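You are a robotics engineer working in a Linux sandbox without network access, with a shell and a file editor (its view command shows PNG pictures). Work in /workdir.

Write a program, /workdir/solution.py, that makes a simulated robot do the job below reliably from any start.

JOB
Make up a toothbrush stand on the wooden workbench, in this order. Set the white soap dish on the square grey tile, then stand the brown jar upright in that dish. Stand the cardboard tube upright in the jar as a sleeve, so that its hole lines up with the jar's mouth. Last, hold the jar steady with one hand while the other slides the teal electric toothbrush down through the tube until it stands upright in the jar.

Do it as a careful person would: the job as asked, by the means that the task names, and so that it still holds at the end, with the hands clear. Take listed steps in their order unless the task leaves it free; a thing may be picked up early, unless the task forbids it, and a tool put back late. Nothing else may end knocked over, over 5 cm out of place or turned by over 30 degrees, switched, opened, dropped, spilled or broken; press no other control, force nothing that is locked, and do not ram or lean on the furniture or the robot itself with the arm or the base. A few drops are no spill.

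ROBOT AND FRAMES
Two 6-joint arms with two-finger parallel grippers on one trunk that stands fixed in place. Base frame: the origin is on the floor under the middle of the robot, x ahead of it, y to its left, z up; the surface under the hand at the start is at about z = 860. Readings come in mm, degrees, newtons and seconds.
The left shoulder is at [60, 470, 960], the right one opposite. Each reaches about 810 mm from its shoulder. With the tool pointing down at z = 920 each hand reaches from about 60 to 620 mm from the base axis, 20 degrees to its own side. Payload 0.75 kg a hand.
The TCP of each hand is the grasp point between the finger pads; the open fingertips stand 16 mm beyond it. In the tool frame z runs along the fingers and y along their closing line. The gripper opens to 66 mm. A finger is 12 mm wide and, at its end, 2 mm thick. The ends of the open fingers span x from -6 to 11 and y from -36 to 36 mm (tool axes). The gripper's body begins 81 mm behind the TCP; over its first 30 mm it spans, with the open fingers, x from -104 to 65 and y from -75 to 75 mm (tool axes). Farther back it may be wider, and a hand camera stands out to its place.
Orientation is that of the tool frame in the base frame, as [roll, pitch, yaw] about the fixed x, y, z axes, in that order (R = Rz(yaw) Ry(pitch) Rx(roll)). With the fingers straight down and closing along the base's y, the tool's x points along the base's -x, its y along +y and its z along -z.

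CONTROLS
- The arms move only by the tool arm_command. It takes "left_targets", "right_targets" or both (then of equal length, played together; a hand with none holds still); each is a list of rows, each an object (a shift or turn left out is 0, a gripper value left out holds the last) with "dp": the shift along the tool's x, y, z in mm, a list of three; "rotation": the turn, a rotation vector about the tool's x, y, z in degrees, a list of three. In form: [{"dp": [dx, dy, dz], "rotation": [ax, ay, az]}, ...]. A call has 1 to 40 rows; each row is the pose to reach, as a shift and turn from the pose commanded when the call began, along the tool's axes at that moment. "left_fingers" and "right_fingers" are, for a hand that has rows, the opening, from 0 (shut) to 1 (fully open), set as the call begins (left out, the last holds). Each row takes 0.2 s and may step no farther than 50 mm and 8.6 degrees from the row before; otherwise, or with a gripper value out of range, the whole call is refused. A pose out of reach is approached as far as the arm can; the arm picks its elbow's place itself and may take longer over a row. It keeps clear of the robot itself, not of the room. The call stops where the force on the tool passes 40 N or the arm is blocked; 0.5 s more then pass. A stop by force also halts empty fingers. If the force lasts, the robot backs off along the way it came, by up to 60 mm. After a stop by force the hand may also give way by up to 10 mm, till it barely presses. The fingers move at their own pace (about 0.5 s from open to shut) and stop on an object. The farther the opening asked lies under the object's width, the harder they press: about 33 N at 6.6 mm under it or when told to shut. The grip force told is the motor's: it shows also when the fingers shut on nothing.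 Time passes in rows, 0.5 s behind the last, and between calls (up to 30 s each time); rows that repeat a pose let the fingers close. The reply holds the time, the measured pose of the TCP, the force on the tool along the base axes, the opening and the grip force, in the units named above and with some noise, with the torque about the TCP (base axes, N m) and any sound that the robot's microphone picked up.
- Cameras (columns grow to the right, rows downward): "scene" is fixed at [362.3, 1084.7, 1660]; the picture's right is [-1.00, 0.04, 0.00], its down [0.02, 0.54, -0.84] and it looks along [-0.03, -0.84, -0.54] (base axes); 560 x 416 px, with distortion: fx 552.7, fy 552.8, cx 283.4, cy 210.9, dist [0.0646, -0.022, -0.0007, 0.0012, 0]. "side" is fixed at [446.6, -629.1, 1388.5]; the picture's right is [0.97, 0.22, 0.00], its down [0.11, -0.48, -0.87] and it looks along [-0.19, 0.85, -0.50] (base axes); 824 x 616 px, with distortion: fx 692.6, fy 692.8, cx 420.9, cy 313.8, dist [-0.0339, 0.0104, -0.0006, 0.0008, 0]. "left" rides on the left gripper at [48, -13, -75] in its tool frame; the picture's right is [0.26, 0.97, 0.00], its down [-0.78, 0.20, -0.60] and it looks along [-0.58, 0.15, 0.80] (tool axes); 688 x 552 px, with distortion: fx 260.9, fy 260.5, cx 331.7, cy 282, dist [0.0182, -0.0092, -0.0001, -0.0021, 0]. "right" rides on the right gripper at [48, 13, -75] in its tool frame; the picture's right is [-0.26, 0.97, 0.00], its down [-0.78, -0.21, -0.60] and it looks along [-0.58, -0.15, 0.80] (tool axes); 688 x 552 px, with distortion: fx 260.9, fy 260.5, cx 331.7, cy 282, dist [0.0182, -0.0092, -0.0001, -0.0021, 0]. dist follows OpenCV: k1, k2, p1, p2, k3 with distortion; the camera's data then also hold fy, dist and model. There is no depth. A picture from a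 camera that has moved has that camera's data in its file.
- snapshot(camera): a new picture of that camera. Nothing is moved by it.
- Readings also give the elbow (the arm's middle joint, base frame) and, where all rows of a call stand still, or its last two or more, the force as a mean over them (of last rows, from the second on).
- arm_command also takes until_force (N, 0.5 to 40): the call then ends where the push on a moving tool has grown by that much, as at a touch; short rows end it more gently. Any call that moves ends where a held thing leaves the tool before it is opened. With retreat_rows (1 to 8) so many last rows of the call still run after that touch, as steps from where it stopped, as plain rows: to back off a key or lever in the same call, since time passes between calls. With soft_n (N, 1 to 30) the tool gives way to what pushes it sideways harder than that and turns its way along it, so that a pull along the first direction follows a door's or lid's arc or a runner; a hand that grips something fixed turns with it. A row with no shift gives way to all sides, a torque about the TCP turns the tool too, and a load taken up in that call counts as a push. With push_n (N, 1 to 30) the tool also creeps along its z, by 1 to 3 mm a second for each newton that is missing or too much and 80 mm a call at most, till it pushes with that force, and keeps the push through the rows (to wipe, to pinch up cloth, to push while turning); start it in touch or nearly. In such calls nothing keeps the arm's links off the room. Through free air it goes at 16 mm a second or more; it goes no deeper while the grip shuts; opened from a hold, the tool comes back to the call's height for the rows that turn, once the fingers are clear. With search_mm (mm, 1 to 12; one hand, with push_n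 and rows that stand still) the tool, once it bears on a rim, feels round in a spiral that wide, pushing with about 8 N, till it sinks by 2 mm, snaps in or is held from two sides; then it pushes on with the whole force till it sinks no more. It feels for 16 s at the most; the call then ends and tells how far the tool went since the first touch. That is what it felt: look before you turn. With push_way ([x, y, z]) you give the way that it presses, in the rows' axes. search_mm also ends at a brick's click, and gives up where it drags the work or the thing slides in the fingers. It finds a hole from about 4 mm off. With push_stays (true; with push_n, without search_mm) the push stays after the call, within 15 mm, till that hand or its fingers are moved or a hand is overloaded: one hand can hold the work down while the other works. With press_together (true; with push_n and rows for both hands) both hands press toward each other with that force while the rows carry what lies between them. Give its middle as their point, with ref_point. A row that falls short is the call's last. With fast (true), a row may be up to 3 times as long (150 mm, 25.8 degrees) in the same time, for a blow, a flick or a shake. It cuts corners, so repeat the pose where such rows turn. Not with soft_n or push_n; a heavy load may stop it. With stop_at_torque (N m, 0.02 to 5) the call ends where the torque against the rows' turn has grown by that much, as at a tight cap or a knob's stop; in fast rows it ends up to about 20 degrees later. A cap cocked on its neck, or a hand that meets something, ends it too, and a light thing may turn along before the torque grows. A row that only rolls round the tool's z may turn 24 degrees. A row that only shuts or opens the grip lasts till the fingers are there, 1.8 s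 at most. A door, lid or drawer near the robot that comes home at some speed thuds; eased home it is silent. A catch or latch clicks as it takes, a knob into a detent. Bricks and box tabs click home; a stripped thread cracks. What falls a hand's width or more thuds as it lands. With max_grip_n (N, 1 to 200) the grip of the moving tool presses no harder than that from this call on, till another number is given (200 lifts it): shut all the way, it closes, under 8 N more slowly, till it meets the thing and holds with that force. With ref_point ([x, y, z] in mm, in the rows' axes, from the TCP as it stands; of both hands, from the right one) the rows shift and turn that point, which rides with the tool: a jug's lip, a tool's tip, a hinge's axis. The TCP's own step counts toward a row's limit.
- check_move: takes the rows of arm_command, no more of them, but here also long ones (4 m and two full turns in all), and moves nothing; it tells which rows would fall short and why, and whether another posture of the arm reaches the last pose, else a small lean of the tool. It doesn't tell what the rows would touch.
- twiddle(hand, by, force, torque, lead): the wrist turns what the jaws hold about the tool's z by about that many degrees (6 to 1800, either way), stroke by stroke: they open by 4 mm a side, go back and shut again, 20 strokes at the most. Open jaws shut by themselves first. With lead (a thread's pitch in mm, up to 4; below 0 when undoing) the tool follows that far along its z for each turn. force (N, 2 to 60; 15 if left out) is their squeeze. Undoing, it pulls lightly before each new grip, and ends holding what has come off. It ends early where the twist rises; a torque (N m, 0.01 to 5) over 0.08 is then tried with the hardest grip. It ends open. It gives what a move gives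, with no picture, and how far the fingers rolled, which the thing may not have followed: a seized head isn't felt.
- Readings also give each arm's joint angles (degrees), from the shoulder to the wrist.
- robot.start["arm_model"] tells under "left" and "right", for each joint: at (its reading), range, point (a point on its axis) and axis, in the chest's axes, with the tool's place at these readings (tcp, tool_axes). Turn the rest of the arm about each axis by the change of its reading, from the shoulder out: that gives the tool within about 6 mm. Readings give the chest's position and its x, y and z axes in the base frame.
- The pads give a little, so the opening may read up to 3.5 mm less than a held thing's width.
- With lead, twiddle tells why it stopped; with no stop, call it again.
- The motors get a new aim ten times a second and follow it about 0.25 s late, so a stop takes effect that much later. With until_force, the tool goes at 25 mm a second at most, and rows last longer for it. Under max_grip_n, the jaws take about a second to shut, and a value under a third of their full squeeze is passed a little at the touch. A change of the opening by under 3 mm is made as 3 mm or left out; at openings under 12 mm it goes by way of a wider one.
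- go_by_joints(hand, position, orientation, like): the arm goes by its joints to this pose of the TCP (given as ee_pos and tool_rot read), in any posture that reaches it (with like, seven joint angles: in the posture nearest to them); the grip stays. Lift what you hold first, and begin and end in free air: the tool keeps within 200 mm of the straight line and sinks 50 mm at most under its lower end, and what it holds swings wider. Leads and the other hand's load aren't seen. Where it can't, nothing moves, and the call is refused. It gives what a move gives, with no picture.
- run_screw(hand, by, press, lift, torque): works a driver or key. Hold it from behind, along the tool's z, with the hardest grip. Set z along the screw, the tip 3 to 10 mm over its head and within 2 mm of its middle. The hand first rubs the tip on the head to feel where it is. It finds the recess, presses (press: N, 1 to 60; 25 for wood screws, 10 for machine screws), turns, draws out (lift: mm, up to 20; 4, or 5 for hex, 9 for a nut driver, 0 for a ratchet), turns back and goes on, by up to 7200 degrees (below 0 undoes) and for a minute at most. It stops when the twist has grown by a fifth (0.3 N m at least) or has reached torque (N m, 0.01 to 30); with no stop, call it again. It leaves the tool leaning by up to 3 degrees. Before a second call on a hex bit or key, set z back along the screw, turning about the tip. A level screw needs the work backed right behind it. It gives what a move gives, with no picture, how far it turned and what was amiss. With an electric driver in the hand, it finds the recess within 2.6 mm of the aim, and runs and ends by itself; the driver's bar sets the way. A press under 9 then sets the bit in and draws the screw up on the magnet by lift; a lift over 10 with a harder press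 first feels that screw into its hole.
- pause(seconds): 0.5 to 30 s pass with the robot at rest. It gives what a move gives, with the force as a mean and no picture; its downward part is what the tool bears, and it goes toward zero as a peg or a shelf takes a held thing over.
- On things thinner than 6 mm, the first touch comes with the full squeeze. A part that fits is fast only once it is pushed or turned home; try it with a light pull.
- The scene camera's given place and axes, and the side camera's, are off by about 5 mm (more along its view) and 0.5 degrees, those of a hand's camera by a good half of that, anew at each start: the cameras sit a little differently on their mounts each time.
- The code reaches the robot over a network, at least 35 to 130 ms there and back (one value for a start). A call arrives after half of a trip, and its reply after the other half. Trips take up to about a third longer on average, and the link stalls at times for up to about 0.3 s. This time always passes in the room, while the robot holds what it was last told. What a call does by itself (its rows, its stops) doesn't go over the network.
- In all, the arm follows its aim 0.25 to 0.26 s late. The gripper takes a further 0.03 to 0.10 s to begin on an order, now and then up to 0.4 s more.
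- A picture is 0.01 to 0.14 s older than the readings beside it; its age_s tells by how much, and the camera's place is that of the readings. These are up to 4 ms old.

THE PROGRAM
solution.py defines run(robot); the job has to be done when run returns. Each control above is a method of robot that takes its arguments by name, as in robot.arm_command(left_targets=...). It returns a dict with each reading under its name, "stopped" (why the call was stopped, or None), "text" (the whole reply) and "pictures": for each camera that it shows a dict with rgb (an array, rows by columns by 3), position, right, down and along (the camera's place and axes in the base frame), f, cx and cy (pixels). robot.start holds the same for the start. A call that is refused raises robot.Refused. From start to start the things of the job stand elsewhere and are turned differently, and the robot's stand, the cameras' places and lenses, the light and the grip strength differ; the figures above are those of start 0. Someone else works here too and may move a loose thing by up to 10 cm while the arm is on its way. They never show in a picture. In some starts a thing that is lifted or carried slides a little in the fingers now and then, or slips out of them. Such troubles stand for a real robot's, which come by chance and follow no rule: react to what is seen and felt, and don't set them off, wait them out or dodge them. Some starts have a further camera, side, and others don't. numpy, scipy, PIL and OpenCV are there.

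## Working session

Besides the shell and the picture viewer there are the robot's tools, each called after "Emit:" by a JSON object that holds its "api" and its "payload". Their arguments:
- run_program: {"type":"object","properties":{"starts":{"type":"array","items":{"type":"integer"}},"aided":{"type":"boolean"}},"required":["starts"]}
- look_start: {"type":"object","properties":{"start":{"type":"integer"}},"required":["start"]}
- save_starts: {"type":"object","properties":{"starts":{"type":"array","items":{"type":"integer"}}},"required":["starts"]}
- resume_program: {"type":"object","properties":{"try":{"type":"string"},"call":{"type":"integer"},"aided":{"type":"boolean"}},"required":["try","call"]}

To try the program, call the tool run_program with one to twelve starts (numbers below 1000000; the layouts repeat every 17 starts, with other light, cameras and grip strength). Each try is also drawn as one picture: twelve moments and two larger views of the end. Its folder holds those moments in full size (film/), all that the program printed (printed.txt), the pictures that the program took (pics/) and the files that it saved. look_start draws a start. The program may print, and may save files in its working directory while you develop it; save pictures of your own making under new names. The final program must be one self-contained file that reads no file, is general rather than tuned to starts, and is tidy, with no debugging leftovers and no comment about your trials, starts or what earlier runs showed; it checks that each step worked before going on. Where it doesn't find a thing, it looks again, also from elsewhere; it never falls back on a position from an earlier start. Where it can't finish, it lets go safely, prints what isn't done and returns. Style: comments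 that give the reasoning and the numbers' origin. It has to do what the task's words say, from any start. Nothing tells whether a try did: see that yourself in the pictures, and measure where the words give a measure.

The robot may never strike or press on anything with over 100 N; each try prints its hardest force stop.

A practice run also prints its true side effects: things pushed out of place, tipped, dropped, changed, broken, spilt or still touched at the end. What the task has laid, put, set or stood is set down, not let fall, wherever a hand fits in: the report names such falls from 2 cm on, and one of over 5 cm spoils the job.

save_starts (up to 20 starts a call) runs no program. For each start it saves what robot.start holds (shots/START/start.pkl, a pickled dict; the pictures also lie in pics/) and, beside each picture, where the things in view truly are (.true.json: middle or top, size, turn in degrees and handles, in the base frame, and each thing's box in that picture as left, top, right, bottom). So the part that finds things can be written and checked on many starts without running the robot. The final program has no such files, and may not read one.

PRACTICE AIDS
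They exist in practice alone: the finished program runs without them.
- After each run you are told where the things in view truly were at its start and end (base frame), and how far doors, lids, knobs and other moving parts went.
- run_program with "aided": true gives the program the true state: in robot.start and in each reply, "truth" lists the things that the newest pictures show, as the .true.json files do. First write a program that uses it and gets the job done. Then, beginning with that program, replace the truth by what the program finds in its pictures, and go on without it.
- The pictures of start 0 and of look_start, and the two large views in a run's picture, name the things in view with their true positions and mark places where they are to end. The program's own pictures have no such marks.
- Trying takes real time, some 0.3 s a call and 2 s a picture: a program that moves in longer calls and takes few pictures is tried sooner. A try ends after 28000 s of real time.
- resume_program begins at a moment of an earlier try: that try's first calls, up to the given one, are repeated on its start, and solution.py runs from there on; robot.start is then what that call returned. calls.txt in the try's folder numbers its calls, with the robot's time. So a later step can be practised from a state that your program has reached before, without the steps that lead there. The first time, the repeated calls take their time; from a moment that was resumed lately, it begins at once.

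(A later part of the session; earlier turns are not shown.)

```bash
cd /workdir && cat src/c_views.py src/d_things.py
```

```text
# --------------------------------------------------------------------------------- pictures

# One finger in the tool frame, y counted outwards from its pad, measured in the hand cameras'
# pictures: two convex parts that cover it, and its two long straight edges.
FINGER_PARTS = (
    np.array([(8, 0, 17), (-2, 0, 16), (-28, 7, -56), (19, 26, -39), (-28, 30, -56),
              (21, 7, -42)], float),
    np.array([(x, y, z) for y in (7, 44) for x, z in
              ((21, -40), (28, -50), (28, -57), (23, -68), (-19, -62), (-19, -85))], float))
FINGER_EDGES = (np.linspace((-3.3, 0.4, 11.3), (-26.6, 7.0, -52.5), 24),
                np.linspace((15.3, 17.5, -20.4), (8.7, 1.9, 13.7), 14))


def sample(image, pixels, outside=None):
    """Bilinear values of an image at a two-dimensional array of pixel positions."""
    border = {"borderMode": cv2.BORDER_REPLICATE} if outside is None else {"borderValue": outside}
    return cv2.remap(image, pixels.astype(np.float32), None, cv2.INTER_LINEAR, **border)


class View:
    """A picture, and the pose from which it was truly taken."""

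    def __init__(self, picture, arm):
        self.picture, self.arm = picture, arm
        self.given = camera_pose(picture)
        # Logarithms make a contrast the same in light and in shade; 12 keeps black calm.
        self.colour = np.log(cv2.GaussianBlur(np.float32(picture["rgb"]), (0, 0), 0.7) + 12)
        self.wood = np.zeros(3)                                      # the bench's usual colour
        self.robot = np.zeros(self.colour.shape[:2], np.float32)     # 1 where the robot shows
        self.covered = self.robot.copy()                             # 1 where things show
        self.grain = self.slope = None
        if arm:
            self.q = arm.joints(self.given @ inv(arm.given_mount), 0 * arm.fault)
        self.pose = self.expected()

    def expected(self, change=0.0):
        """The pose according to the readings and to what is known of the arm's faults."""
        if not self.arm:
            return self.given.copy()
        return self.arm.tool(self.q, self.arm.fault + change) @ self.arm.mount

    def local(self, points):
        return (points - self.pose[:3, 3]) @ self.pose[:3, :3]

    def pixels(self, local):
        """Pixels of points in the camera's frame, by OpenCV's lens model."""
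        p = self.picture
        k1, k2, p1, p2, k3 = p["dist"]
        depth = np.maximum(local[..., Z], 1.0)
        x, y = (local[..., X] / depth).clip(-6, 6), (local[..., Y] / depth).clip(-6, 6)
        r2 = np.minimum(x * x + y * y, 3.5)     # the model holds only within the picture
        radial = 1 + r2 * (k1 + r2 * (k2 + r2 * k3))
        return np.stack([p["f"] * (x * radial + 2 * p1 * x * y + p2 * (r2 + 2 * x * x)) + p["cx"],
                         p["fy"] * (y * radial + 2 * p2 * x * y + p1 * (r2 + 2 * y * y)) + p["cy"]],
                        -1)

    def project(self, points):
        return self.pixels(self.local(points))

    def blot(self, mask, local):
        """Mark the convex hull of points in the camera's frame."""
        local = local[local[:, Z] > 5]
        if len(local) > 2:
            cv2.fillConvexPoly(mask, cv2.convexHull(np.int32(self.pixels(local))), 1)

    def mask_robot(self, postures):
        """Mark the arms, given as {arm: (q, opening)}."""
        ball = unit(np.array([p for p in itertools.product((-1, 0, 1), repeat=3) if any(p)]))
        for arm, (q, width) in postures.items():
            centres, radii = arm.spheres(q, width)
            first = 0
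            if arm is self.arm:
                first = 16      # the own hand has a finer model, and most of it is behind us
                for part, side in itertools.product(FINGER_PARTS, (-1, 1)):
                    points = (part + (0, width / 2, 0)) * (1, side, 1)
                    self.blot(self.robot, carry(inv(arm.mount), points))
            for centre, radius in zip(centres[first:], radii[first:]):
                self.blot(self.robot, self.local(centre + 1.15 * radius * ball))
        self.robot = cv2.dilate(self.robot, np.ones((7, 7), np.uint8))


def fit_mount(arm, views):
    """Find how the camera sits on the hand, from the outlines of the open fingers.  In the mean
    of several pictures they stand dark against an even background."""
    image = np.mean([view.colour.mean(2) for view in views], 0)
    edges = [((edge + (0, OPEN / 2, 0)) * (1, side, 1))[::side]
             for edge in FINGER_EDGES for side in (-1, 1)]
    sigma, change = np.array([2.5, 2.5, 2.5, .3, .3, .3]), np.zeros(6)

    def outline(step):
        return [views[0].pixels(carry(inv(nudge(arm.given_mount, step)), edge)) for edge in edges]

    for reach in (22, 14, 8, 5, 3):
        at = np.vstack(outline(change))
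        out = np.vstack([unit(np.gradient(e, axis=0))[:, ::-1] * (-1, 1) for e in outline(change)])
        offsets = np.arange(-reach, reach + 0.1, 0.25)
        across = at[:, None] + offsets[:, None] * out[:, None]
        rise = sample(image, across + 0.7 * out[:, None]) - sample(image, across - 0.7 * out[:, None])
        slope = np.transpose([((np.vstack(outline(change + e)) - at) * out).sum(1)
                              for e in np.eye(6)])
        step = np.zeros(6)
        for scale in (reach, reach / 3, max(0.5, reach / 8)):
            miss = offsets[rise.argmax(1)] - slope @ step
            weight = (rise.max(1) > 0.05) / (1 + (miss / scale) ** 2) ** 2
            step += np.linalg.solve(slope.T * weight @ slope + np.diag(sigma ** -2),
                                    slope.T @ (weight * miss) - (change + step) / sigma ** 2)
        change += step
    arm.mount = nudge(arm.given_mount, change)


class Grain:
    """The wood's pattern in one view, laid flat on the bench with `cell` mm to a pixel."""

    def __init__(self, view, cell):
        self.view, self.cell, self.pose = view, cell, view.pose.copy()
        # All of the bench that the arms can work over.
        x, y = np.meshgrid(np.arange(190, 650, cell), np.arange(-500, 560, cell), indexing="ij")
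        self.grid = np.stack([x, y, np.full_like(x, BENCH)], -1)
        local = view.local(self.grid)
        pixels, height = view.pixels(local), self.pose[Z, 3] - BENCH
        colour = cv2.GaussianBlur(view.colour, (0, 0), cell / 1.5 - 0.7)
        colour = sample(colour, pixels)
        good = (sample(view.robot + view.covered, pixels, 1) == 0) & (local[..., Z] > 30)
        # Seen at under 15 degrees, or with over 6 mm to a pixel, the grain is a smear.
        good &= height > 0.25 * norm(local, axis=-1)
        good &= local[..., Z] ** 2 < 6 * view.picture["f"] * height
        # Wood is redder than green and greener than blue; what is much less so is not wood.
        warmth = cv2.GaussianBlur(-np.diff(colour), (0, 0), 1.5)
        warm = good & (warmth > 0.12).all(-1)
        if warm.any():
            view.wood = np.median(colour[warm], 0)
        good &= (warmth > -np.diff(view.wood) * (0.6, 0.5)).all(-1) & (colour.mean(2) > 3.6)
        good = cv2.morphologyEx(np.uint8(good), cv2.MORPH_CLOSE, np.ones((7, 7), np.uint8))
        self.good = np.float32(cv2.erode(good, np.ones((9, 9), np.uint8)))
        fine, broad = (cv2.GaussianBlur(colour[..., 1] * self.good, (0, 0), sigma)
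                       / (cv2.GaussianBlur(self.good, (0, 0), sigma) + 1e-4) for sigma in (1, 4))
        self.pattern = np.tanh((fine - broad) / 0.06) * self.good

    def match(self, other, reach, half=14):
        """Patches found in both views within `reach` pixels: their rays in either camera, and
        a weight matrix for each, since a streak of grain tells its place only across itself."""
        shared = cv2.blur(self.good * other.good, (2 * half + 1,) * 2)
        wide, found = half + reach, []
        for i, j in itertools.product(*(range(wide, n - wide, half + 4) for n in shared.shape)):
            if shared[i, j] < 0.7:
                continue
            score = cv2.matchTemplate(
                other.pattern[i - wide:i + wide + 1, j - wide:j + wide + 1],
                self.pattern[i - half:i + half + 1, j - half:j + half + 1], cv2.TM_CCOEFF_NORMED)
            a, b = np.unravel_index(score.argmax(), score.shape)
            if score[a, b] < 0.6 or min(a, b) < 1 or max(a, b) == 2 * reach:
                continue
            s = score[a - 1:a + 2, b - 1:b + 2]
            mixed = (s[0, 2] + s[2, 0] - s[0, 0] - s[2, 2]) / 4
            bend = np.array([[2 * s[1, 1] - s[0, 1] - s[2, 1], mixed],
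                             [mixed, 2 * s[1, 1] - s[1, 0] - s[1, 2]]])
            if np.linalg.eigvalsh(bend)[0] < 0.004:
                continue
            peak = np.linalg.solve(bend, [s[2, 1] - s[0, 1], s[1, 2] - s[1, 0]]).clip(-2, 2) / 2
            spread = inv(bend * 6 / (1.05 - s[1, 1])) + 0.08 * np.eye(2)
            found.append((self.grid[i, j], np.r_[peak + (a - reach, b - reach), 0] * self.cell,
                          np.linalg.cholesky(inv(spread)).T / self.cell))
        if len(found) < 4:
            return []
        points, moved, weights = map(np.array, zip(*found))
        return [(self.view, carry(inv(self.pose), points),
                 other.view, carry(inv(other.pose), points + moved), weights)]


def on_bench(view, rays):
    """Where rays of a view meet the bench, and how that changes with a nudge of the view."""
    rays = rays @ view.pose[:3, :3].T
    rays = rays * (BENCH - view.pose[Z, 3]) / rays[:, Z:]
    slide = (np.eye(3) - rays[:, :, None] / rays[:, Z:, None] * (0, 0, 1))[:, :2]
    swing = np.radians(np.cross(rays[:, None], np.eye(3)))
    return (view.pose[:3, 3] + rays)[:, :2], np.concatenate([slide, slide @ swing], -1)


class Calibration:
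    """One least-squares problem for the poses of all views and the faults of both arms."""

    def __init__(self, arms, views):
        self.arms, self.views = arms, list(views)
        # From coarse to fine: at first a hand's picture may lie 50 mm off on the bench.
        for cell, reach in ((3.0, 18), (1.5, 12), (1.5, 5), (1.5, 3)):
            for view in views:
                view.grain = Grain(view, cell)
            self.links = [link for a, b in itertools.combinations(views, 2)
                          for link in a.grain.match(b.grain, reach)]
            self.adjust(np.geomspace(2 * reach, 1.5, 7))

    def add(self, view):
        """Locate a new view against the five that share most wood with it."""
        self.views.append(view)
        earlier = self.links
        for reach in (7, 3):
            view.grain = Grain(view, 1.5)
            others = sorted(self.views[:-1], key=lambda v: -(v.grain.good * view.grain.good).sum())
            fresh = [link for v in others[:5] for link in v.grain.match(view.grain, reach)]
            self.links = earlier + fresh
            self.adjust((1.5, 1.5), (2 * reach, reach), len(earlier))

    def adjust(self, scales, new_scales=None, first_new=np.inf):
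        """Gauss-Newton steps; a patch that misses by more than `scale` sigma fades out."""
        count = len(FAULT_SIGMA)
        slot = {arm: np.arange(count) + count * k for k, arm in enumerate(self.arms)}
        slot.update({view: np.arange(6) + 6 * k + 2 * count for k, view in enumerate(self.views)})
        for scale, new_scale in zip(scales, new_scales or scales):
            size = 2 * count + 6 * len(self.views)
            normal, pull = np.zeros((size, size)), np.zeros(size)

            def term(owners, slope, miss):
                index = np.concatenate([slot[owner] for owner in owners])
                normal[np.ix_(index, index)] += slope.T @ slope
                pull[index] -= slope.T @ miss

            for arm in self.arms:
                term([arm], np.diag(1 / FAULT_SIGMA), arm.fault / FAULT_SIGMA)
            for view in self.views:
                expected = view.expected()
                if not view.arm:    # the fixed cameras are given to about 5 mm and half a degree
                    sigma = np.repeat([5, 0.4], 3)
                    term([view], np.diag(1 / sigma), gap(view.pose, expected) / sigma)
                    continue
                if view.slope is None:
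                    view.slope = np.transpose([gap(view.expected(e), expected)
                                               for e in np.eye(count)])
                sigma = np.repeat([0.4, 0.08], 3)       # what the arm's model leaves unexplained
                term([view, view.arm], np.c_[np.eye(6), -view.slope] / sigma[:, None],
                     gap(view.pose, expected) / sigma)
            for k, (a, rays_a, b, rays_b, weights) in enumerate(self.links):
                (at_a, slope_a), (at_b, slope_b) = on_bench(a, rays_a), on_bench(b, rays_b)
                miss = weights @ (at_a - at_b)[:, :, None]
                limit = new_scale if k >= first_new else scale
                # 0.4, because patches overlap and each view is used in several pairs.
                trust = 0.4 / (1 + (miss ** 2).sum(1, keepdims=True) / limit ** 2)
                slope = weights @ np.concatenate([slope_a, -slope_b], -1)
                term([a, b], (trust * slope).reshape(-1, 12), (trust * miss).ravel())
            step = np.linalg.solve(normal, pull)
            for arm in self.arms:
                arm.fault += step[slot[arm]]
            for view in self.views:
                view.pose[:] = nudge(view.pose, step[slot[view]])


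# ----------------------------------------------------------------------------------- things

# Weights on the logarithms of red, green and blue that tell a surface from the wood around it.
GREY, WHITE, DARK, TEAL = (-.6, 0, 1), (0, 0, .8), (-.33, -.33, -.33), (-1, .8, .2)
LABEL = (1, -.8, -.2)   # the brush's orange band, against its teal
ANY = (0, 0, 0)     # jar and tube have the wood's colour: any change marks their outline
# Depths inside a patch's border that are compared: a patch differs from what lies outside it,
# a frame (the shadow round a lying tube) from what lies on both sides of it.
PATCH, FRAME = [(7, -8)], [(0, 13), (0, -13)]
CLEAR_EDGE = 0.08   # a step of 8 % in colour; grain and noise mostly stay under half of that
# How far a fit may move a pose (one sigma; shift along and turn about the base's axes).
RESTING = np.array([30, 30, 0.1, 0.03, 0.03, 20])
NUDGED = np.array([2, 2, 0.1, 0.03, 0.03, 2])
LEANING = np.array([5, 5, 2, 4, 4, 4])
HELD = np.array([2, 2, 3, 4, 4, 4])


class Thing:
    """An upright shape whose every level section is a rectangle `core` (half sides; zero for
    a round thing) grown by the radius that `profile` gives for that height.

    rims: (height, radius, side, front, contrast) of edges that show.  An edge is seen from
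        above its plane (side 1), below it (-1) or both (0); with `front`, only on the wall
        that faces the camera.  `contrast` weighs the colour inside it against that outside.
    stances: (tipped, height, half sides, contrast) of the patch that the thing makes in a view
        from above, for each way in which it can rest on the bench.
    """

    def __init__(self, name, core, profile, rims, stances, flank=None, floor=None):
        self.name, self.core, self.rims, self.stances = name, np.array(core, float), rims, stances
        self.levels, self.radii = np.transpose(profile).astype(float)
        self.height, self.flank, self.floor = self.levels[-1], flank, floor
        self.pose = None        # of the middle of its foot, z along its axis
        self.views = []         # the views taken since it last moved
        self.missing = True     # whether it has to be searched for

    def radius(self, z):
        return np.interp(z, self.levels, self.radii)

    def middle(self, pose=None):
        return (self.pose if pose is None else pose)[:3] @ (0, 0, self.height / 2, 1)

    def top(self):
        return self.pose[:3] @ (0, 0, self.height, 1)

    def seen(self, pose, views):
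        self.pose, self.views, self.missing = pose, list(views), False

    def ring(self, z, radius):
        """Points round a level section, and the outward direction at each."""
        angles = np.radians(np.arange(5, 360, 10))
        out = np.c_[np.cos(angles), np.sin(angles), 0 * angles]
        corners = np.sign(out) * (*self.core, 0)
        if self.core.any():
            sides = np.array([(1, 0, 0), (0, 1, 0), (-1, 0, 0), (0, -1, 0)])
            along = np.linspace(-0.9, 0.9, 12)[:, None]
            bends = slice(1, 9 if radius else 0, 3)
            corners, out = map(np.vstack, zip(*[part for k, side in enumerate(sides) for part in (
                ((side + along * sides[(k + 1) % 4]) * (*self.core, 0), np.tile(side, (12, 1))),
                (corners[9 * k:][bends], out[9 * k:][bends]))]))
        return corners + radius * out + (0, 0, z), out

    def hull(self, pose, margin=0.0):
        """Points all over the wall."""
        levels = np.linspace(-margin, self.height + margin, 2 + int(self.height / 25))
        return carry(pose, np.vstack([self.ring(z, self.radius(z) + margin)[0][::2] for z in levels]))

    def wall_distance(self, local):
        """Level distance of points in the thing's frame from its wall; negative inside."""
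        beyond = np.abs(local[..., :2]) - self.core
        return (norm(np.maximum(beyond, 0), axis=-1) + np.minimum(beyond.max(-1), 0)
                - self.radius(local[..., Z]))

    def distance(self, points):
        """Distance of points from the thing, taken as solid."""
        local = carry(inv(self.pose), points)
        along = np.maximum(local[..., Z] - self.height, -local[..., Z])
        return np.hypot(np.maximum(self.wall_distance(local), 0), np.maximum(along, 0))

    def hides(self, points, eye):
        """Whether the line of sight to each point passes through this thing's wall."""
        steps = np.arange(3, 260, 4.0)[:, None]
        local = carry(inv(self.pose), points[:, None] + steps * unit(eye - points)[:, None])
        level = (local[..., Z] > -2) & (local[..., Z] < self.height + 2)
        distance = np.where(level, self.wall_distance(local), np.nan)
        return (distance[:, 1:] * distance[:, :-1] < 0).any(1) | (np.abs(distance) < 2).any(1)

    def outline(self, eye):
        """Strips of edge that show from an eye in the thing's frame: points, the direction of
        the edge and the outward direction at each, and the contrast."""
        for z, radius, side, front, contrast in self.rims:
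            points, out = self.ring(z, radius)
            flare = (self.radius(z + 3) - self.radius(z - 3)) / 6
            seen = (unit(eye - points) * (out - (0, 0, flare))).sum(1) > (0.1 if front else -9)
            if side * unit(eye - (0, 0, z))[Z] > 0.1 or not side:
                yield points[seen], np.cross((0, 0, 1), out[seen]), out[seen], contrast
        if self.flank is not None:
            # Where the line of sight grazes a round wall: cos = (r + r' dz) / distance.
            z = np.arange(5, min(self.height - 3, 190), 4.0)
            radius, flare = self.radius(z), (self.radius(z + 2) - self.radius(z - 2)) / 4
            cosine = (radius + flare * (eye[Z] - z)) / max(norm(eye[:2]), 1e-6)
            z, radius, flare, cosine = (v[np.abs(cosine) < 0.95] for v in (z, radius, flare, cosine))
            for side in (-1, 1):
                angle = np.arctan2(eye[Y], eye[X]) + side * np.arccos(cosine)
                out = np.c_[np.cos(angle), np.sin(angle), -flare]
                points = np.c_[radius[:, None] * out[:, :2], z]
                yield points, np.cross(out, eye - points), out, self.flank

    def edges(self, view, pose, reach, others):
        """Look for the outline in a view, up to `reach` mm to either side.  For each point in
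        sight: its place, the direction across the edge, the offset at which the edge lies,
        the edge's strength, and the size of a pixel there."""
        eye = view.pose[:3, 3]
        strips = [s for s in self.outline(carry(inv(pose), eye[None])[0]) if len(s[0])]
        if not strips:
            return np.zeros((0, 9))
        points, along, out = (np.vstack([s[k] for s in strips]) for k in range(3))
        contrast = np.vstack([np.tile(s[3], (len(s[0]), 1)) for s in strips])
        across = unit(np.cross(along, carry(inv(pose), eye[None]) - points))
        across = across * np.sign((across * out).sum(1, keepdims=True)) @ pose[:3, :3].T
        points = carry(pose, points)
        depth = view.local(points)[:, Z]
        pixel = np.maximum(depth, 1) / view.picture["f"]
        offsets = np.maximum(reach, 2.5 * pixel)[:, None] * np.linspace(-1, 1, 41)
        half = np.maximum(pixel, reach / 16)[:, None]
        inner, outer = (view.project(points[:, None] + (offsets + side * half)[..., None]
                                     * across[:, None]) for side in (-1, 1))
        change = sample(view.colour, inner) - sample(view.colour, outer)
        # An outline runs on from point to point, which grain and noise don't.
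        joined = (norm(np.diff(points, axis=0), axis=1) < 14)[:, None, None]
        mixed = change.copy()
        mixed[1:] += joined * (change[:-1] - change[1:]) / 3
        mixed[:-1] += joined * (change[1:] - change[:-1]) / 3
        strength = np.where(contrast.any(1)[:, None], (mixed * contrast[:, None]).sum(-1),
                            norm(mixed, axis=-1) / np.sqrt(3))
        peaks = strength[:, 1:-1] * (strength[:, 1:-1] >= np.maximum(strength[:, 2:], strength[:, :-2]))
        best = 1 + (np.sqrt(peaks.clip(0)) * (1 - 0.4 * np.linspace(-1, 1, 39) ** 2)).argmax(1)
        rows = np.arange(len(points))
        robot = sample(view.robot, inner, 1) + sample(view.robot, outer, 1)
        seen = (depth > 35) & (robot[rows, best] + robot[:, 20] == 0)
        for other in others:
            if seen.any():
                seen[seen] = ~other.hides(points[seen], eye)
        return np.c_[points, across, offsets[rows, best], peaks[rows, best - 1], pixel][seen]

    def fit(self, views, pose, sigma, others, pivot=None, reaches=(7, 4, 2.5, 1.5)):
        """Lay the outline on the views, starting from a pose and turning about a pivot.
        Returns the share of the outline that lies on an edge, and the pose."""
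        start = frame = shift(*(self.middle(pose) if pivot is None else pivot))
        inside = inv(start) @ pose
        # Facets and blur make a thing look some 0.5 mm wider or narrower.  Each view may swell
        # and taper the outline by that much, or the width would be taken for distance.
        sigma = np.r_[sigma, [0.5] * 2 * len(views)]
        for reach in reaches:
            found = [self.edges(view, frame @ inside, reach, others) for view in views]
            source = np.repeat(np.eye(len(views)), [len(rows) for rows in found], axis=0)
            points, across, rest = np.split(np.vstack(found), (3, 6), axis=1)
            offset, strength, pixel = rest.T
            level = 2 * carry(inv(frame @ inside), points)[:, Z:] / self.height - 1
            slope = np.c_[across, np.radians(np.cross(points - frame[:3, 3], across)),
                          source, source * level]
            noise = np.hypot(0.6 * pixel, 0.4)      # 0.4 mm for the view's own place
            so_far, step = np.pad(gap(frame, start), (0, 2 * len(views))), np.zeros(len(sigma))
            for scale in np.geomspace(1.5 * reach, max(1.2, reach / 3), 4):
                miss = offset - slope @ step
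                weight = (0.3 * np.clip(strength / CLEAR_EDGE, 0, 1) ** 2
                          / (1 + (miss / noise / scale) ** 2) ** 2 / noise ** 2)
                step += np.linalg.solve(slope.T * weight @ slope + np.diag(sigma ** -2.0),
                                        slope.T @ (weight * miss) - (so_far + step) / sigma ** 2)
            frame = nudge(frame, step[:6])
        return self.support(views, frame @ inside, others)[0], frame @ inside

    def support(self, views, pose, others):
        """Share of the outline in sight that lies on a clear edge (a scrap of outline counts
        less), and how many of its points are in sight."""
        offset, strength, pixel = np.vstack([self.edges(view, pose, 4, others)
                                             for view in views])[:, 6:].T
        hits = np.clip(strength / CLEAR_EDGE, 0, 1) * (np.abs(offset) < np.hypot(0.8 * pixel, 0.8))
        return hits.sum() / (len(hits) + 8), len(hits)

    def proposals(self, views, stance, others, count=6):
        """Poses at which the views, merged at the thing's height, show a patch of its size."""
        tipped, height, (long, short), contrast, strips = stance
        cell = 3.0
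        x, y = np.meshgrid(np.arange(130, 720, cell), np.arange(-480, 640, cell), indexing="ij")
        grid = np.stack([x, y, np.full_like(x, BENCH + height)], -1)
        total, weights = np.zeros(grid.shape), np.full(x.shape + (1,), 1e-6)
        for view in views:
            local = view.local(grid)
            pixels = view.pixels(local)
            good = (sample(view.robot, pixels, 1) == 0) & (local[..., Z] > 30)
            if good.any():
                colour = sample(view.colour, pixels)
                steep = good * ((view.pose[Z, 3] - BENCH - height) / norm(local, axis=-1)) ** 2
                total += steep[..., None] * (colour - view.wood)
                weights += steep[..., None]
        merged = np.float32(total / weights @ contrast)
        span = np.arange(-int(1.5 * long / cell) - 4, int(1.5 * long / cell) + 5) * cell
        headings = np.arange(0, 90 if long == short else 180, 7.5)
        scores = []
        for heading in np.radians(headings):
            u = span[:, None] * np.cos(heading) + span * np.sin(heading)
            v = span * np.cos(heading) - span[:, None] * np.sin(heading)
            sides = []
            for depth, along, width in ((long - u, v, short), (long + u, v, short),
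                                        (short - v, u, long), (short + v, u, long)):
                for pair in strips:
                    a, b = ((np.abs(along) < 0.8 * width) & (np.abs(depth - d) < 4.5) for d in pair)
                    sides.append(cv2.filter2D(merged, -1, a / a.sum() - b / b.sum()))
            scores.append(np.min(sides, 0) + 0.3 * np.mean(np.minimum(sides, 0.4), 0))
        best, heading = np.max(scores, 0), headings[np.argmax(scores, 0)]
        for other in others if tipped else ():
            best[other.distance(grid - (0, 0, height)) < (other.height > 10) * 15.0] = -np.inf
        for _ in range(count):
            at = np.unravel_index(best.argmax(), best.shape)
            best[np.hypot(x - x[at], y - y[at]) < 25] = -np.inf
            pose = shift(x[at], y[at], BENCH) @ turn(Z, heading[at])
            if not tipped:
                yield pose
                continue
            for way in (0, 180):
                yield pose @ turn(Z, way) @ shift(-long, 0, self.radii.max()) @ turn(Y, 90)


def job_things():
    """The five things, as measured in calibrated pictures."""
    return (
        Thing("tile", (74, 74), [(0, 0), (8, 0)], [(7.6, 0.2, 1, False, GREY)],
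              [(False, 8, (74, 74), GREY, PATCH)], floor=8),
        Thing("dish", (38.6, 22.6), [(0, 9), (3, 10.5), (21, 17)],
              [(20.6, 17.1, 1, False, WHITE), (3.4, 10.3, 1, True, WHITE)],
              [(False, 21, (55, 39), WHITE, PATCH)], floor=4),
        Thing("jar", (0, 0), [(0, 29.7), (30, 31.5), (58, 32.8), (75, 28.3)],
              [(75, 25.5, 1, False, DARK), (0, 29.7, 1, True, ANY)],
              [(False, 75, (25, 25), DARK, PATCH)], ANY, floor=4),
        Thing("tube", (0, 0), [(0, 20.6), (90, 20.6)],
              [(90, 19.4, 1, False, DARK), (0, 19.4, -1, False, DARK),
               (90, 20.6, -1, True, ANY), (0, 20.6, 1, True, ANY)],
              [(True, 16, (45, 22), DARK, FRAME)], ANY),
        Thing("brush", (0, 0),
              [(0, 13.9), (40, 14), (60, 13.5), (100, 13.2), (110, 12.5), (125, 10.4),
               (140, 6.8), (150, 3.6), (195, 2.9), (197, 8), (222, 8)],
              [(2, 13.6, 1, True, TEAL), (29, 14.2, 1, True, LABEL), (46, 14.2, 1, True, TEAL),
               (29, 14.2, -1, True, TEAL), (46, 14.2, -1, True, LABEL)],
              [(False, 55, (14, 14), TEAL, PATCH), (True, 14, (65, 13), TEAL, [(0, -13)])], TEAL))
```

```bash
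cd /workdir && cat src/e_bench.py
```

```text
# ---------------------------------------------------------------------- looking and travelling

# Right-hand poses (x, y, z, heading, tilt, roll) for the first look round; the left hand mirrors
# them.  They are 55 mm above the tallest thing and vary every joint, to show each one's fault.
SURVEY = ((310, -330, 1150, 40, 5, 0), (380, -200, 1150, -5, 5, 0), (300, -60, 1150, 50, 20, 0),
          (430, -130, 1155, 20, 40, -130), (440, -150, 1155, 65, 40, 130))
# Share of an outline that lies on edges: true places give 0.55 to 0.95, others up to 0.5.
FOUND, SURE = 0.5, 0.6
FAST, SLOW = 34, 5  # mm a row, through free air and close to a thing


def end_on(sight, tool):
    """A held thing swings about the fingers' closing line, which shows only to a camera that
    looks along that line.  This is the cost of looking across it instead."""
    along = (unit(sight * (1, 1, 0)) * tool[..., :3, Y]).sum(-1)
    return 3 * (1 - along ** 2) ** 2


class Bench:
    """What is known of the bench, and ways to move over it without touching anything."""

    def __init__(self, robot):
        self.robot = robot
        self.left, self.right = self.arms = Arm(robot, "left"), Arm(robot, "right")
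        self.tile, self.dish, self.jar, self.tube, self.brush = self.things = job_things()
        self.fixed = [name for name in robot.start["pictures"] if name not in ("left", "right")]
        self.fixed_poses, self.calibration = {}, None

    def other(self, arm):
        return self.right if arm is self.left else self.left

    def known(self, *but):
        return [thing for thing in self.things if thing.pose is not None and thing not in but]

    def postures(self):
        return {arm: (arm.q, arm.width) for arm in self.arms}

    def picture(self, camera):
        """A new view from an arm or from a fixed camera (given by name)."""
        arm = camera if camera in self.arms else None
        name = arm.name if arm else camera
        return View(self.robot.snapshot(camera=name)["pictures"][name], arm)

    def survey(self):
        """Look over the bench with every camera, calibrate, and find the things."""
        taken = [(self.picture(arm), self.postures()) for arm in self.arms]
        for arm in self.arms:
            arm.resume(raised=5)
            arm.follow([PARKED], FAST)
        for name in self.fixed:
            taken.append((self.picture(name), self.postures()))
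            self.fixed_poses[name] = taken[-1][0].pose
        for arm in self.arms:
            for q in self.lookouts(arm):
                arm.follow([q], FAST)
                taken.append((self.picture(arm), self.postures()))
            arm.follow([PARKED], FAST)
            fit_mount(arm, [view for view, _ in taken if view.arm is arm])
        views = [view for view, _ in taken]
        for view, postures in taken:
            view.pose[:] = view.expected()
            view.mask_robot(postures)
        self.calibration = Calibration(self.arms, views)
        # The tube is the hardest to tell from the wood, so the others are found first.
        for thing in (self.tile, self.dish, self.jar, self.brush, self.tube):
            self.search(thing, views)

    @staticmethod
    def lookouts(arm):
        s = arm.side
        return [arm.joints(shift(x, s * y, z) @ attitude(s * heading, tilt, s * roll))
                for x, y, z, heading, tilt, roll in SURVEY]

    def look(self, *cameras):
        """New, located views from these cameras."""
        views = [self.picture(camera) for camera in cameras]
        for camera, view in zip(cameras, views):
            view.mask_robot(self.postures())
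            for thing in self.known(self.tile):
                view.blot(view.covered, view.local(thing.hull(thing.pose, 6)))
            if view.arm:
                view.arm.q = view.q
                self.calibration.add(view)
            else:
                view.pose = self.fixed_poses[camera]
                Grain(view, 3.0)
        return views

    def ground(self, point, thing):
        """Height of what a thing would rest on at this point: the bench or an earlier thing."""
        beneath = [other for other in self.things[:self.things.index(thing)]
                   if other.pose is not None and other.floor and lean(other.pose) < 10
                   and other.wall_distance(carry(inv(other.pose), point[None] * (1, 1, 0)
                                                 + (0, 0, other.pose[Z, 3])))[0] < 0]
        return max([BENCH] + [other.pose[Z, 3] + other.floor for other in beneath])

    def search(self, thing, views, enough=FOUND):
        """Look for a thing all over the bench in these views; tell whether it was found."""
        others, wide = self.known(thing), (10, 6, 3.5, 2)
        poses = [pose for stance in thing.stances for pose in thing.proposals(views, stance, others)]
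        fits = [thing.fit(views, shift(0, 0, self.ground(thing.middle(pose), thing) - BENCH) @ pose,
                          RESTING, others, reaches=wide) for pose in poses]
        share, pose = max(fits, key=lambda fit: fit[0])
        # It may also lie partly on something, or lean where it was.  A fit that is free to tilt
        # has to be clearly the better one.
        for start in [pose] + [thing.pose] * (thing.pose is not None):
            tilted = thing.fit(views, start, LEANING, others, reaches=wide)
            if tilted[0] > share + 0.08:
                share, pose = tilted
        note("search", thing.name, np.sort([f[0] for f in fits])[::-1][:3] * 100, round(share, 2), thing.middle(pose), int(lean(pose)), _T(thing))
        if share > enough:
            thing.seen(pose, views)
        return share > enough

    def find(self, thing):
        """Search for a thing in fresh views, from more and more places."""
        for arm in self.arms:
            if arm.idle():
                self.travel(arm, PARKED)
        views = self.look(*self.arms, *self.fixed)
        for arm in self.arms:
            if self.search(thing, views, SURE):
                return
            if arm.idle():
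                for q in self.lookouts(arm)[:3]:
                    if self.clearance(arm, q) > 25:
                        self.travel(arm, q)
                        views += self.look(arm)
                self.travel(arm, PARKED)
        if not self.search(thing, views):
            raise Setback(f"the {thing.name} is nowhere to be seen")

    def review(self, views, *needed):
        """Check the resting things against new views, and refine the place of those needed
        next.  One that should show and doesn't has been moved, and is searched for."""
        for thing in self.known(*(arm.load for arm in self.arms)):
            others = self.known(thing)
            before, in_sight = thing.support(views, thing.pose, others)
            if thing.missing or in_sight < (25 if thing in needed else 60):
                continue
            share, pose = thing.fit(views, thing.pose, NUDGED, others)
            if thing in needed or share < .5: note("review", thing.name, round(before, 2), round(share, 2), in_sight, gap(pose, thing.pose)[:2])
            if share < 0.35:
                if not self.search(thing, views, SURE) and (thing in needed or share < 0.22):
                    thing.missing = True
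                    raise Setback(f"the {thing.name} is not where it was")
            elif before < 0.7 * share and share > FOUND:
                thing.seen(pose, views)
            elif thing in needed:
                views_since = thing.views[-10:] + views
                thing.seen(thing.fit(views_since, thing.pose, NUDGED, others, reaches=(3, 1.5))[1],
                           views_since)

    def clearance(self, arm, q, width=None, touch=(), against=None):
        """Least distance of an arm and its load from everything else, for joint vectors q.
        Fingers and load may come close to the things in `touch`, and then also to the bench.
        `against` gives postures of the other arm to reckon with, instead of its present one."""
        centres, radii = arm.spheres(q, arm.width if width is None else width)
        working = np.arange(len(radii)) < 8
        if arm.load:
            load = carry(arm.tool(q), arm.load.hull(arm.grip)[::2])
            centres = np.concatenate([centres, load], -2)
            radii, working = (np.pad(v, (0, load.shape[-2]), constant_values=c)
                              for v, c in ((radii, 0), (working, True)))
        exempt = np.where(working, np.inf, 0)
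        # Soaps and the like, up to 30 mm high, lie in the back half; machines line the far edge.
        floor = BENCH + 30 * (centres[..., X] > 500)
        room = np.minimum(centres[..., Z] - floor, np.maximum(620 - centres[..., X],
                                                              centres[..., Z] - 1250))
        room = room + (exempt if touch else 0)
        for thing in self.known(arm.load):
            room = np.minimum(room, thing.distance(centres) + (exempt if thing in touch else 0))
        other = self.other(arm)
        for posture in [other.q] if against is None else against:
            for centre, radius in zip(*other.spheres(posture, other.width)):
                room = np.minimum(room, norm(centres - centre, axis=-1) - radius)
        return (room - radii).min(-1)

    def strain(self, arm, poses, *how):
        """How bad tool poses are: infinite where out of reach or too tight, else growing near
        a joint's limit, a singularity or an obstacle.  `how` is passed on to clearance()."""
        q = arm.joints(poses)
        fine = within_range(q)
        margin = np.minimum(q[fine] - LOWEST, HIGHEST - q[fine])
        room = self.clearance(arm, q[fine], *how)
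        cost = np.full(fine.shape, np.inf)
        cost[fine] = ((np.maximum(1 - margin / (10, 10, 12, 20, 25, 15), 0) ** 2).sum(-1)
                      + (np.maximum(35 - room, 0) / 20) ** 2 + np.where(room < 3, np.inf, 0))
        return cost

    def travel(self, arm, goal):
        """Go to a joint vector by the shortest of a family of detours that keeps clear."""
        ends = np.array([arm.q, goal])
        poses = arm.tool(ends)
        inward = unit((arm.shoulder[:3, 3] - poses[:, :3, 3]) * (1, 1, 0))
        wanted = min(30, self.clearance(arm, ends).min() - 2)
        routes = [ends, np.array([arm.q, PARKED, goal])]
        for back, up in itertools.product((0, 60, 130, 220), (0, 30, 70, 130, 200, 260)):
            via = arm.joints(shift(*(back * inward + (0, 0, up)).T) @ poses).clip(LOWEST, HIGHEST)
            routes += [np.array([arm.q, *part, goal]) for part in (via[:1], via[1:], via)]
        routes.sort(key=lambda route: norm(np.diff(arm.tool(route)[:, :3, 3], axis=0), axis=1).sum())
        best, widest = None, -np.inf
        for route in routes:
            path = np.vstack([np.linspace(a, b, 3 + int(np.abs(b - a) @ (6, 6, 4, 2, 2, 1) / 25))
                              for a, b in zip(route, route[1:])])
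            room = self.clearance(arm, path).min()
            if room > widest:
                best, widest = route, room
            if room >= wanted:
                break
        if widest < min(wanted, 10):
            raise Setback(f"there is no clear way for the {arm.name} arm")
        arm.follow(best[1:], FAST if not arm.load else 0.7 * FAST)

    def watch(self, arm, point, against):
        """Bring an idle arm's camera to bear on a point, well clear of the postures that the
        other arm is going to take."""
        heading, tilt, distance, roll = combinations(
            range(0, 360, 15), (10, 25, 40, 55), (230, 290, 360, 450), (0, 180))
        # The point is put 17 degrees above the picture's middle, where no finger hides it.
        poses = attitude(heading, tilt, roll)
        sight = (poses @ arm.mount @ shift(0, -0.29 * distance, 0.96 * distance))[:, :3, 3]
        poses[:, :3, 3] = point - sight
        q, eyes = arm.joints(poses), (poses @ arm.mount)[:, :3, 3]
        lines = point + np.linspace(0.25, 1, 8)[:, None, None] * (eyes - point)
        centres, radii = self.other(arm).spheres(against[-1], OPEN)
        free = (norm(lines[..., None, :] - centres, axis=-1) - radii).min((0, 2))
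        room = self.clearance(arm, q, OPEN, (), against)
        cost = (self.strain(arm, poses) + distance / 150
                + 6 * (unit(eyes - point)[:, Z] - 0.65) ** 2       # best from 40 degrees up
                + end_on(eyes - point, self.other(arm).tool(against[-1]))
                + (np.maximum(35 - free, 0) / 15) ** 2 + (np.maximum(90 - room, 0) / 25) ** 2)
        note("watch", round(cost.min(), 1), q[cost.argmin()], quiet=True)
        self.travel(arm, q[cost.argmin()] if cost.min() < 12 else PARKED)
```

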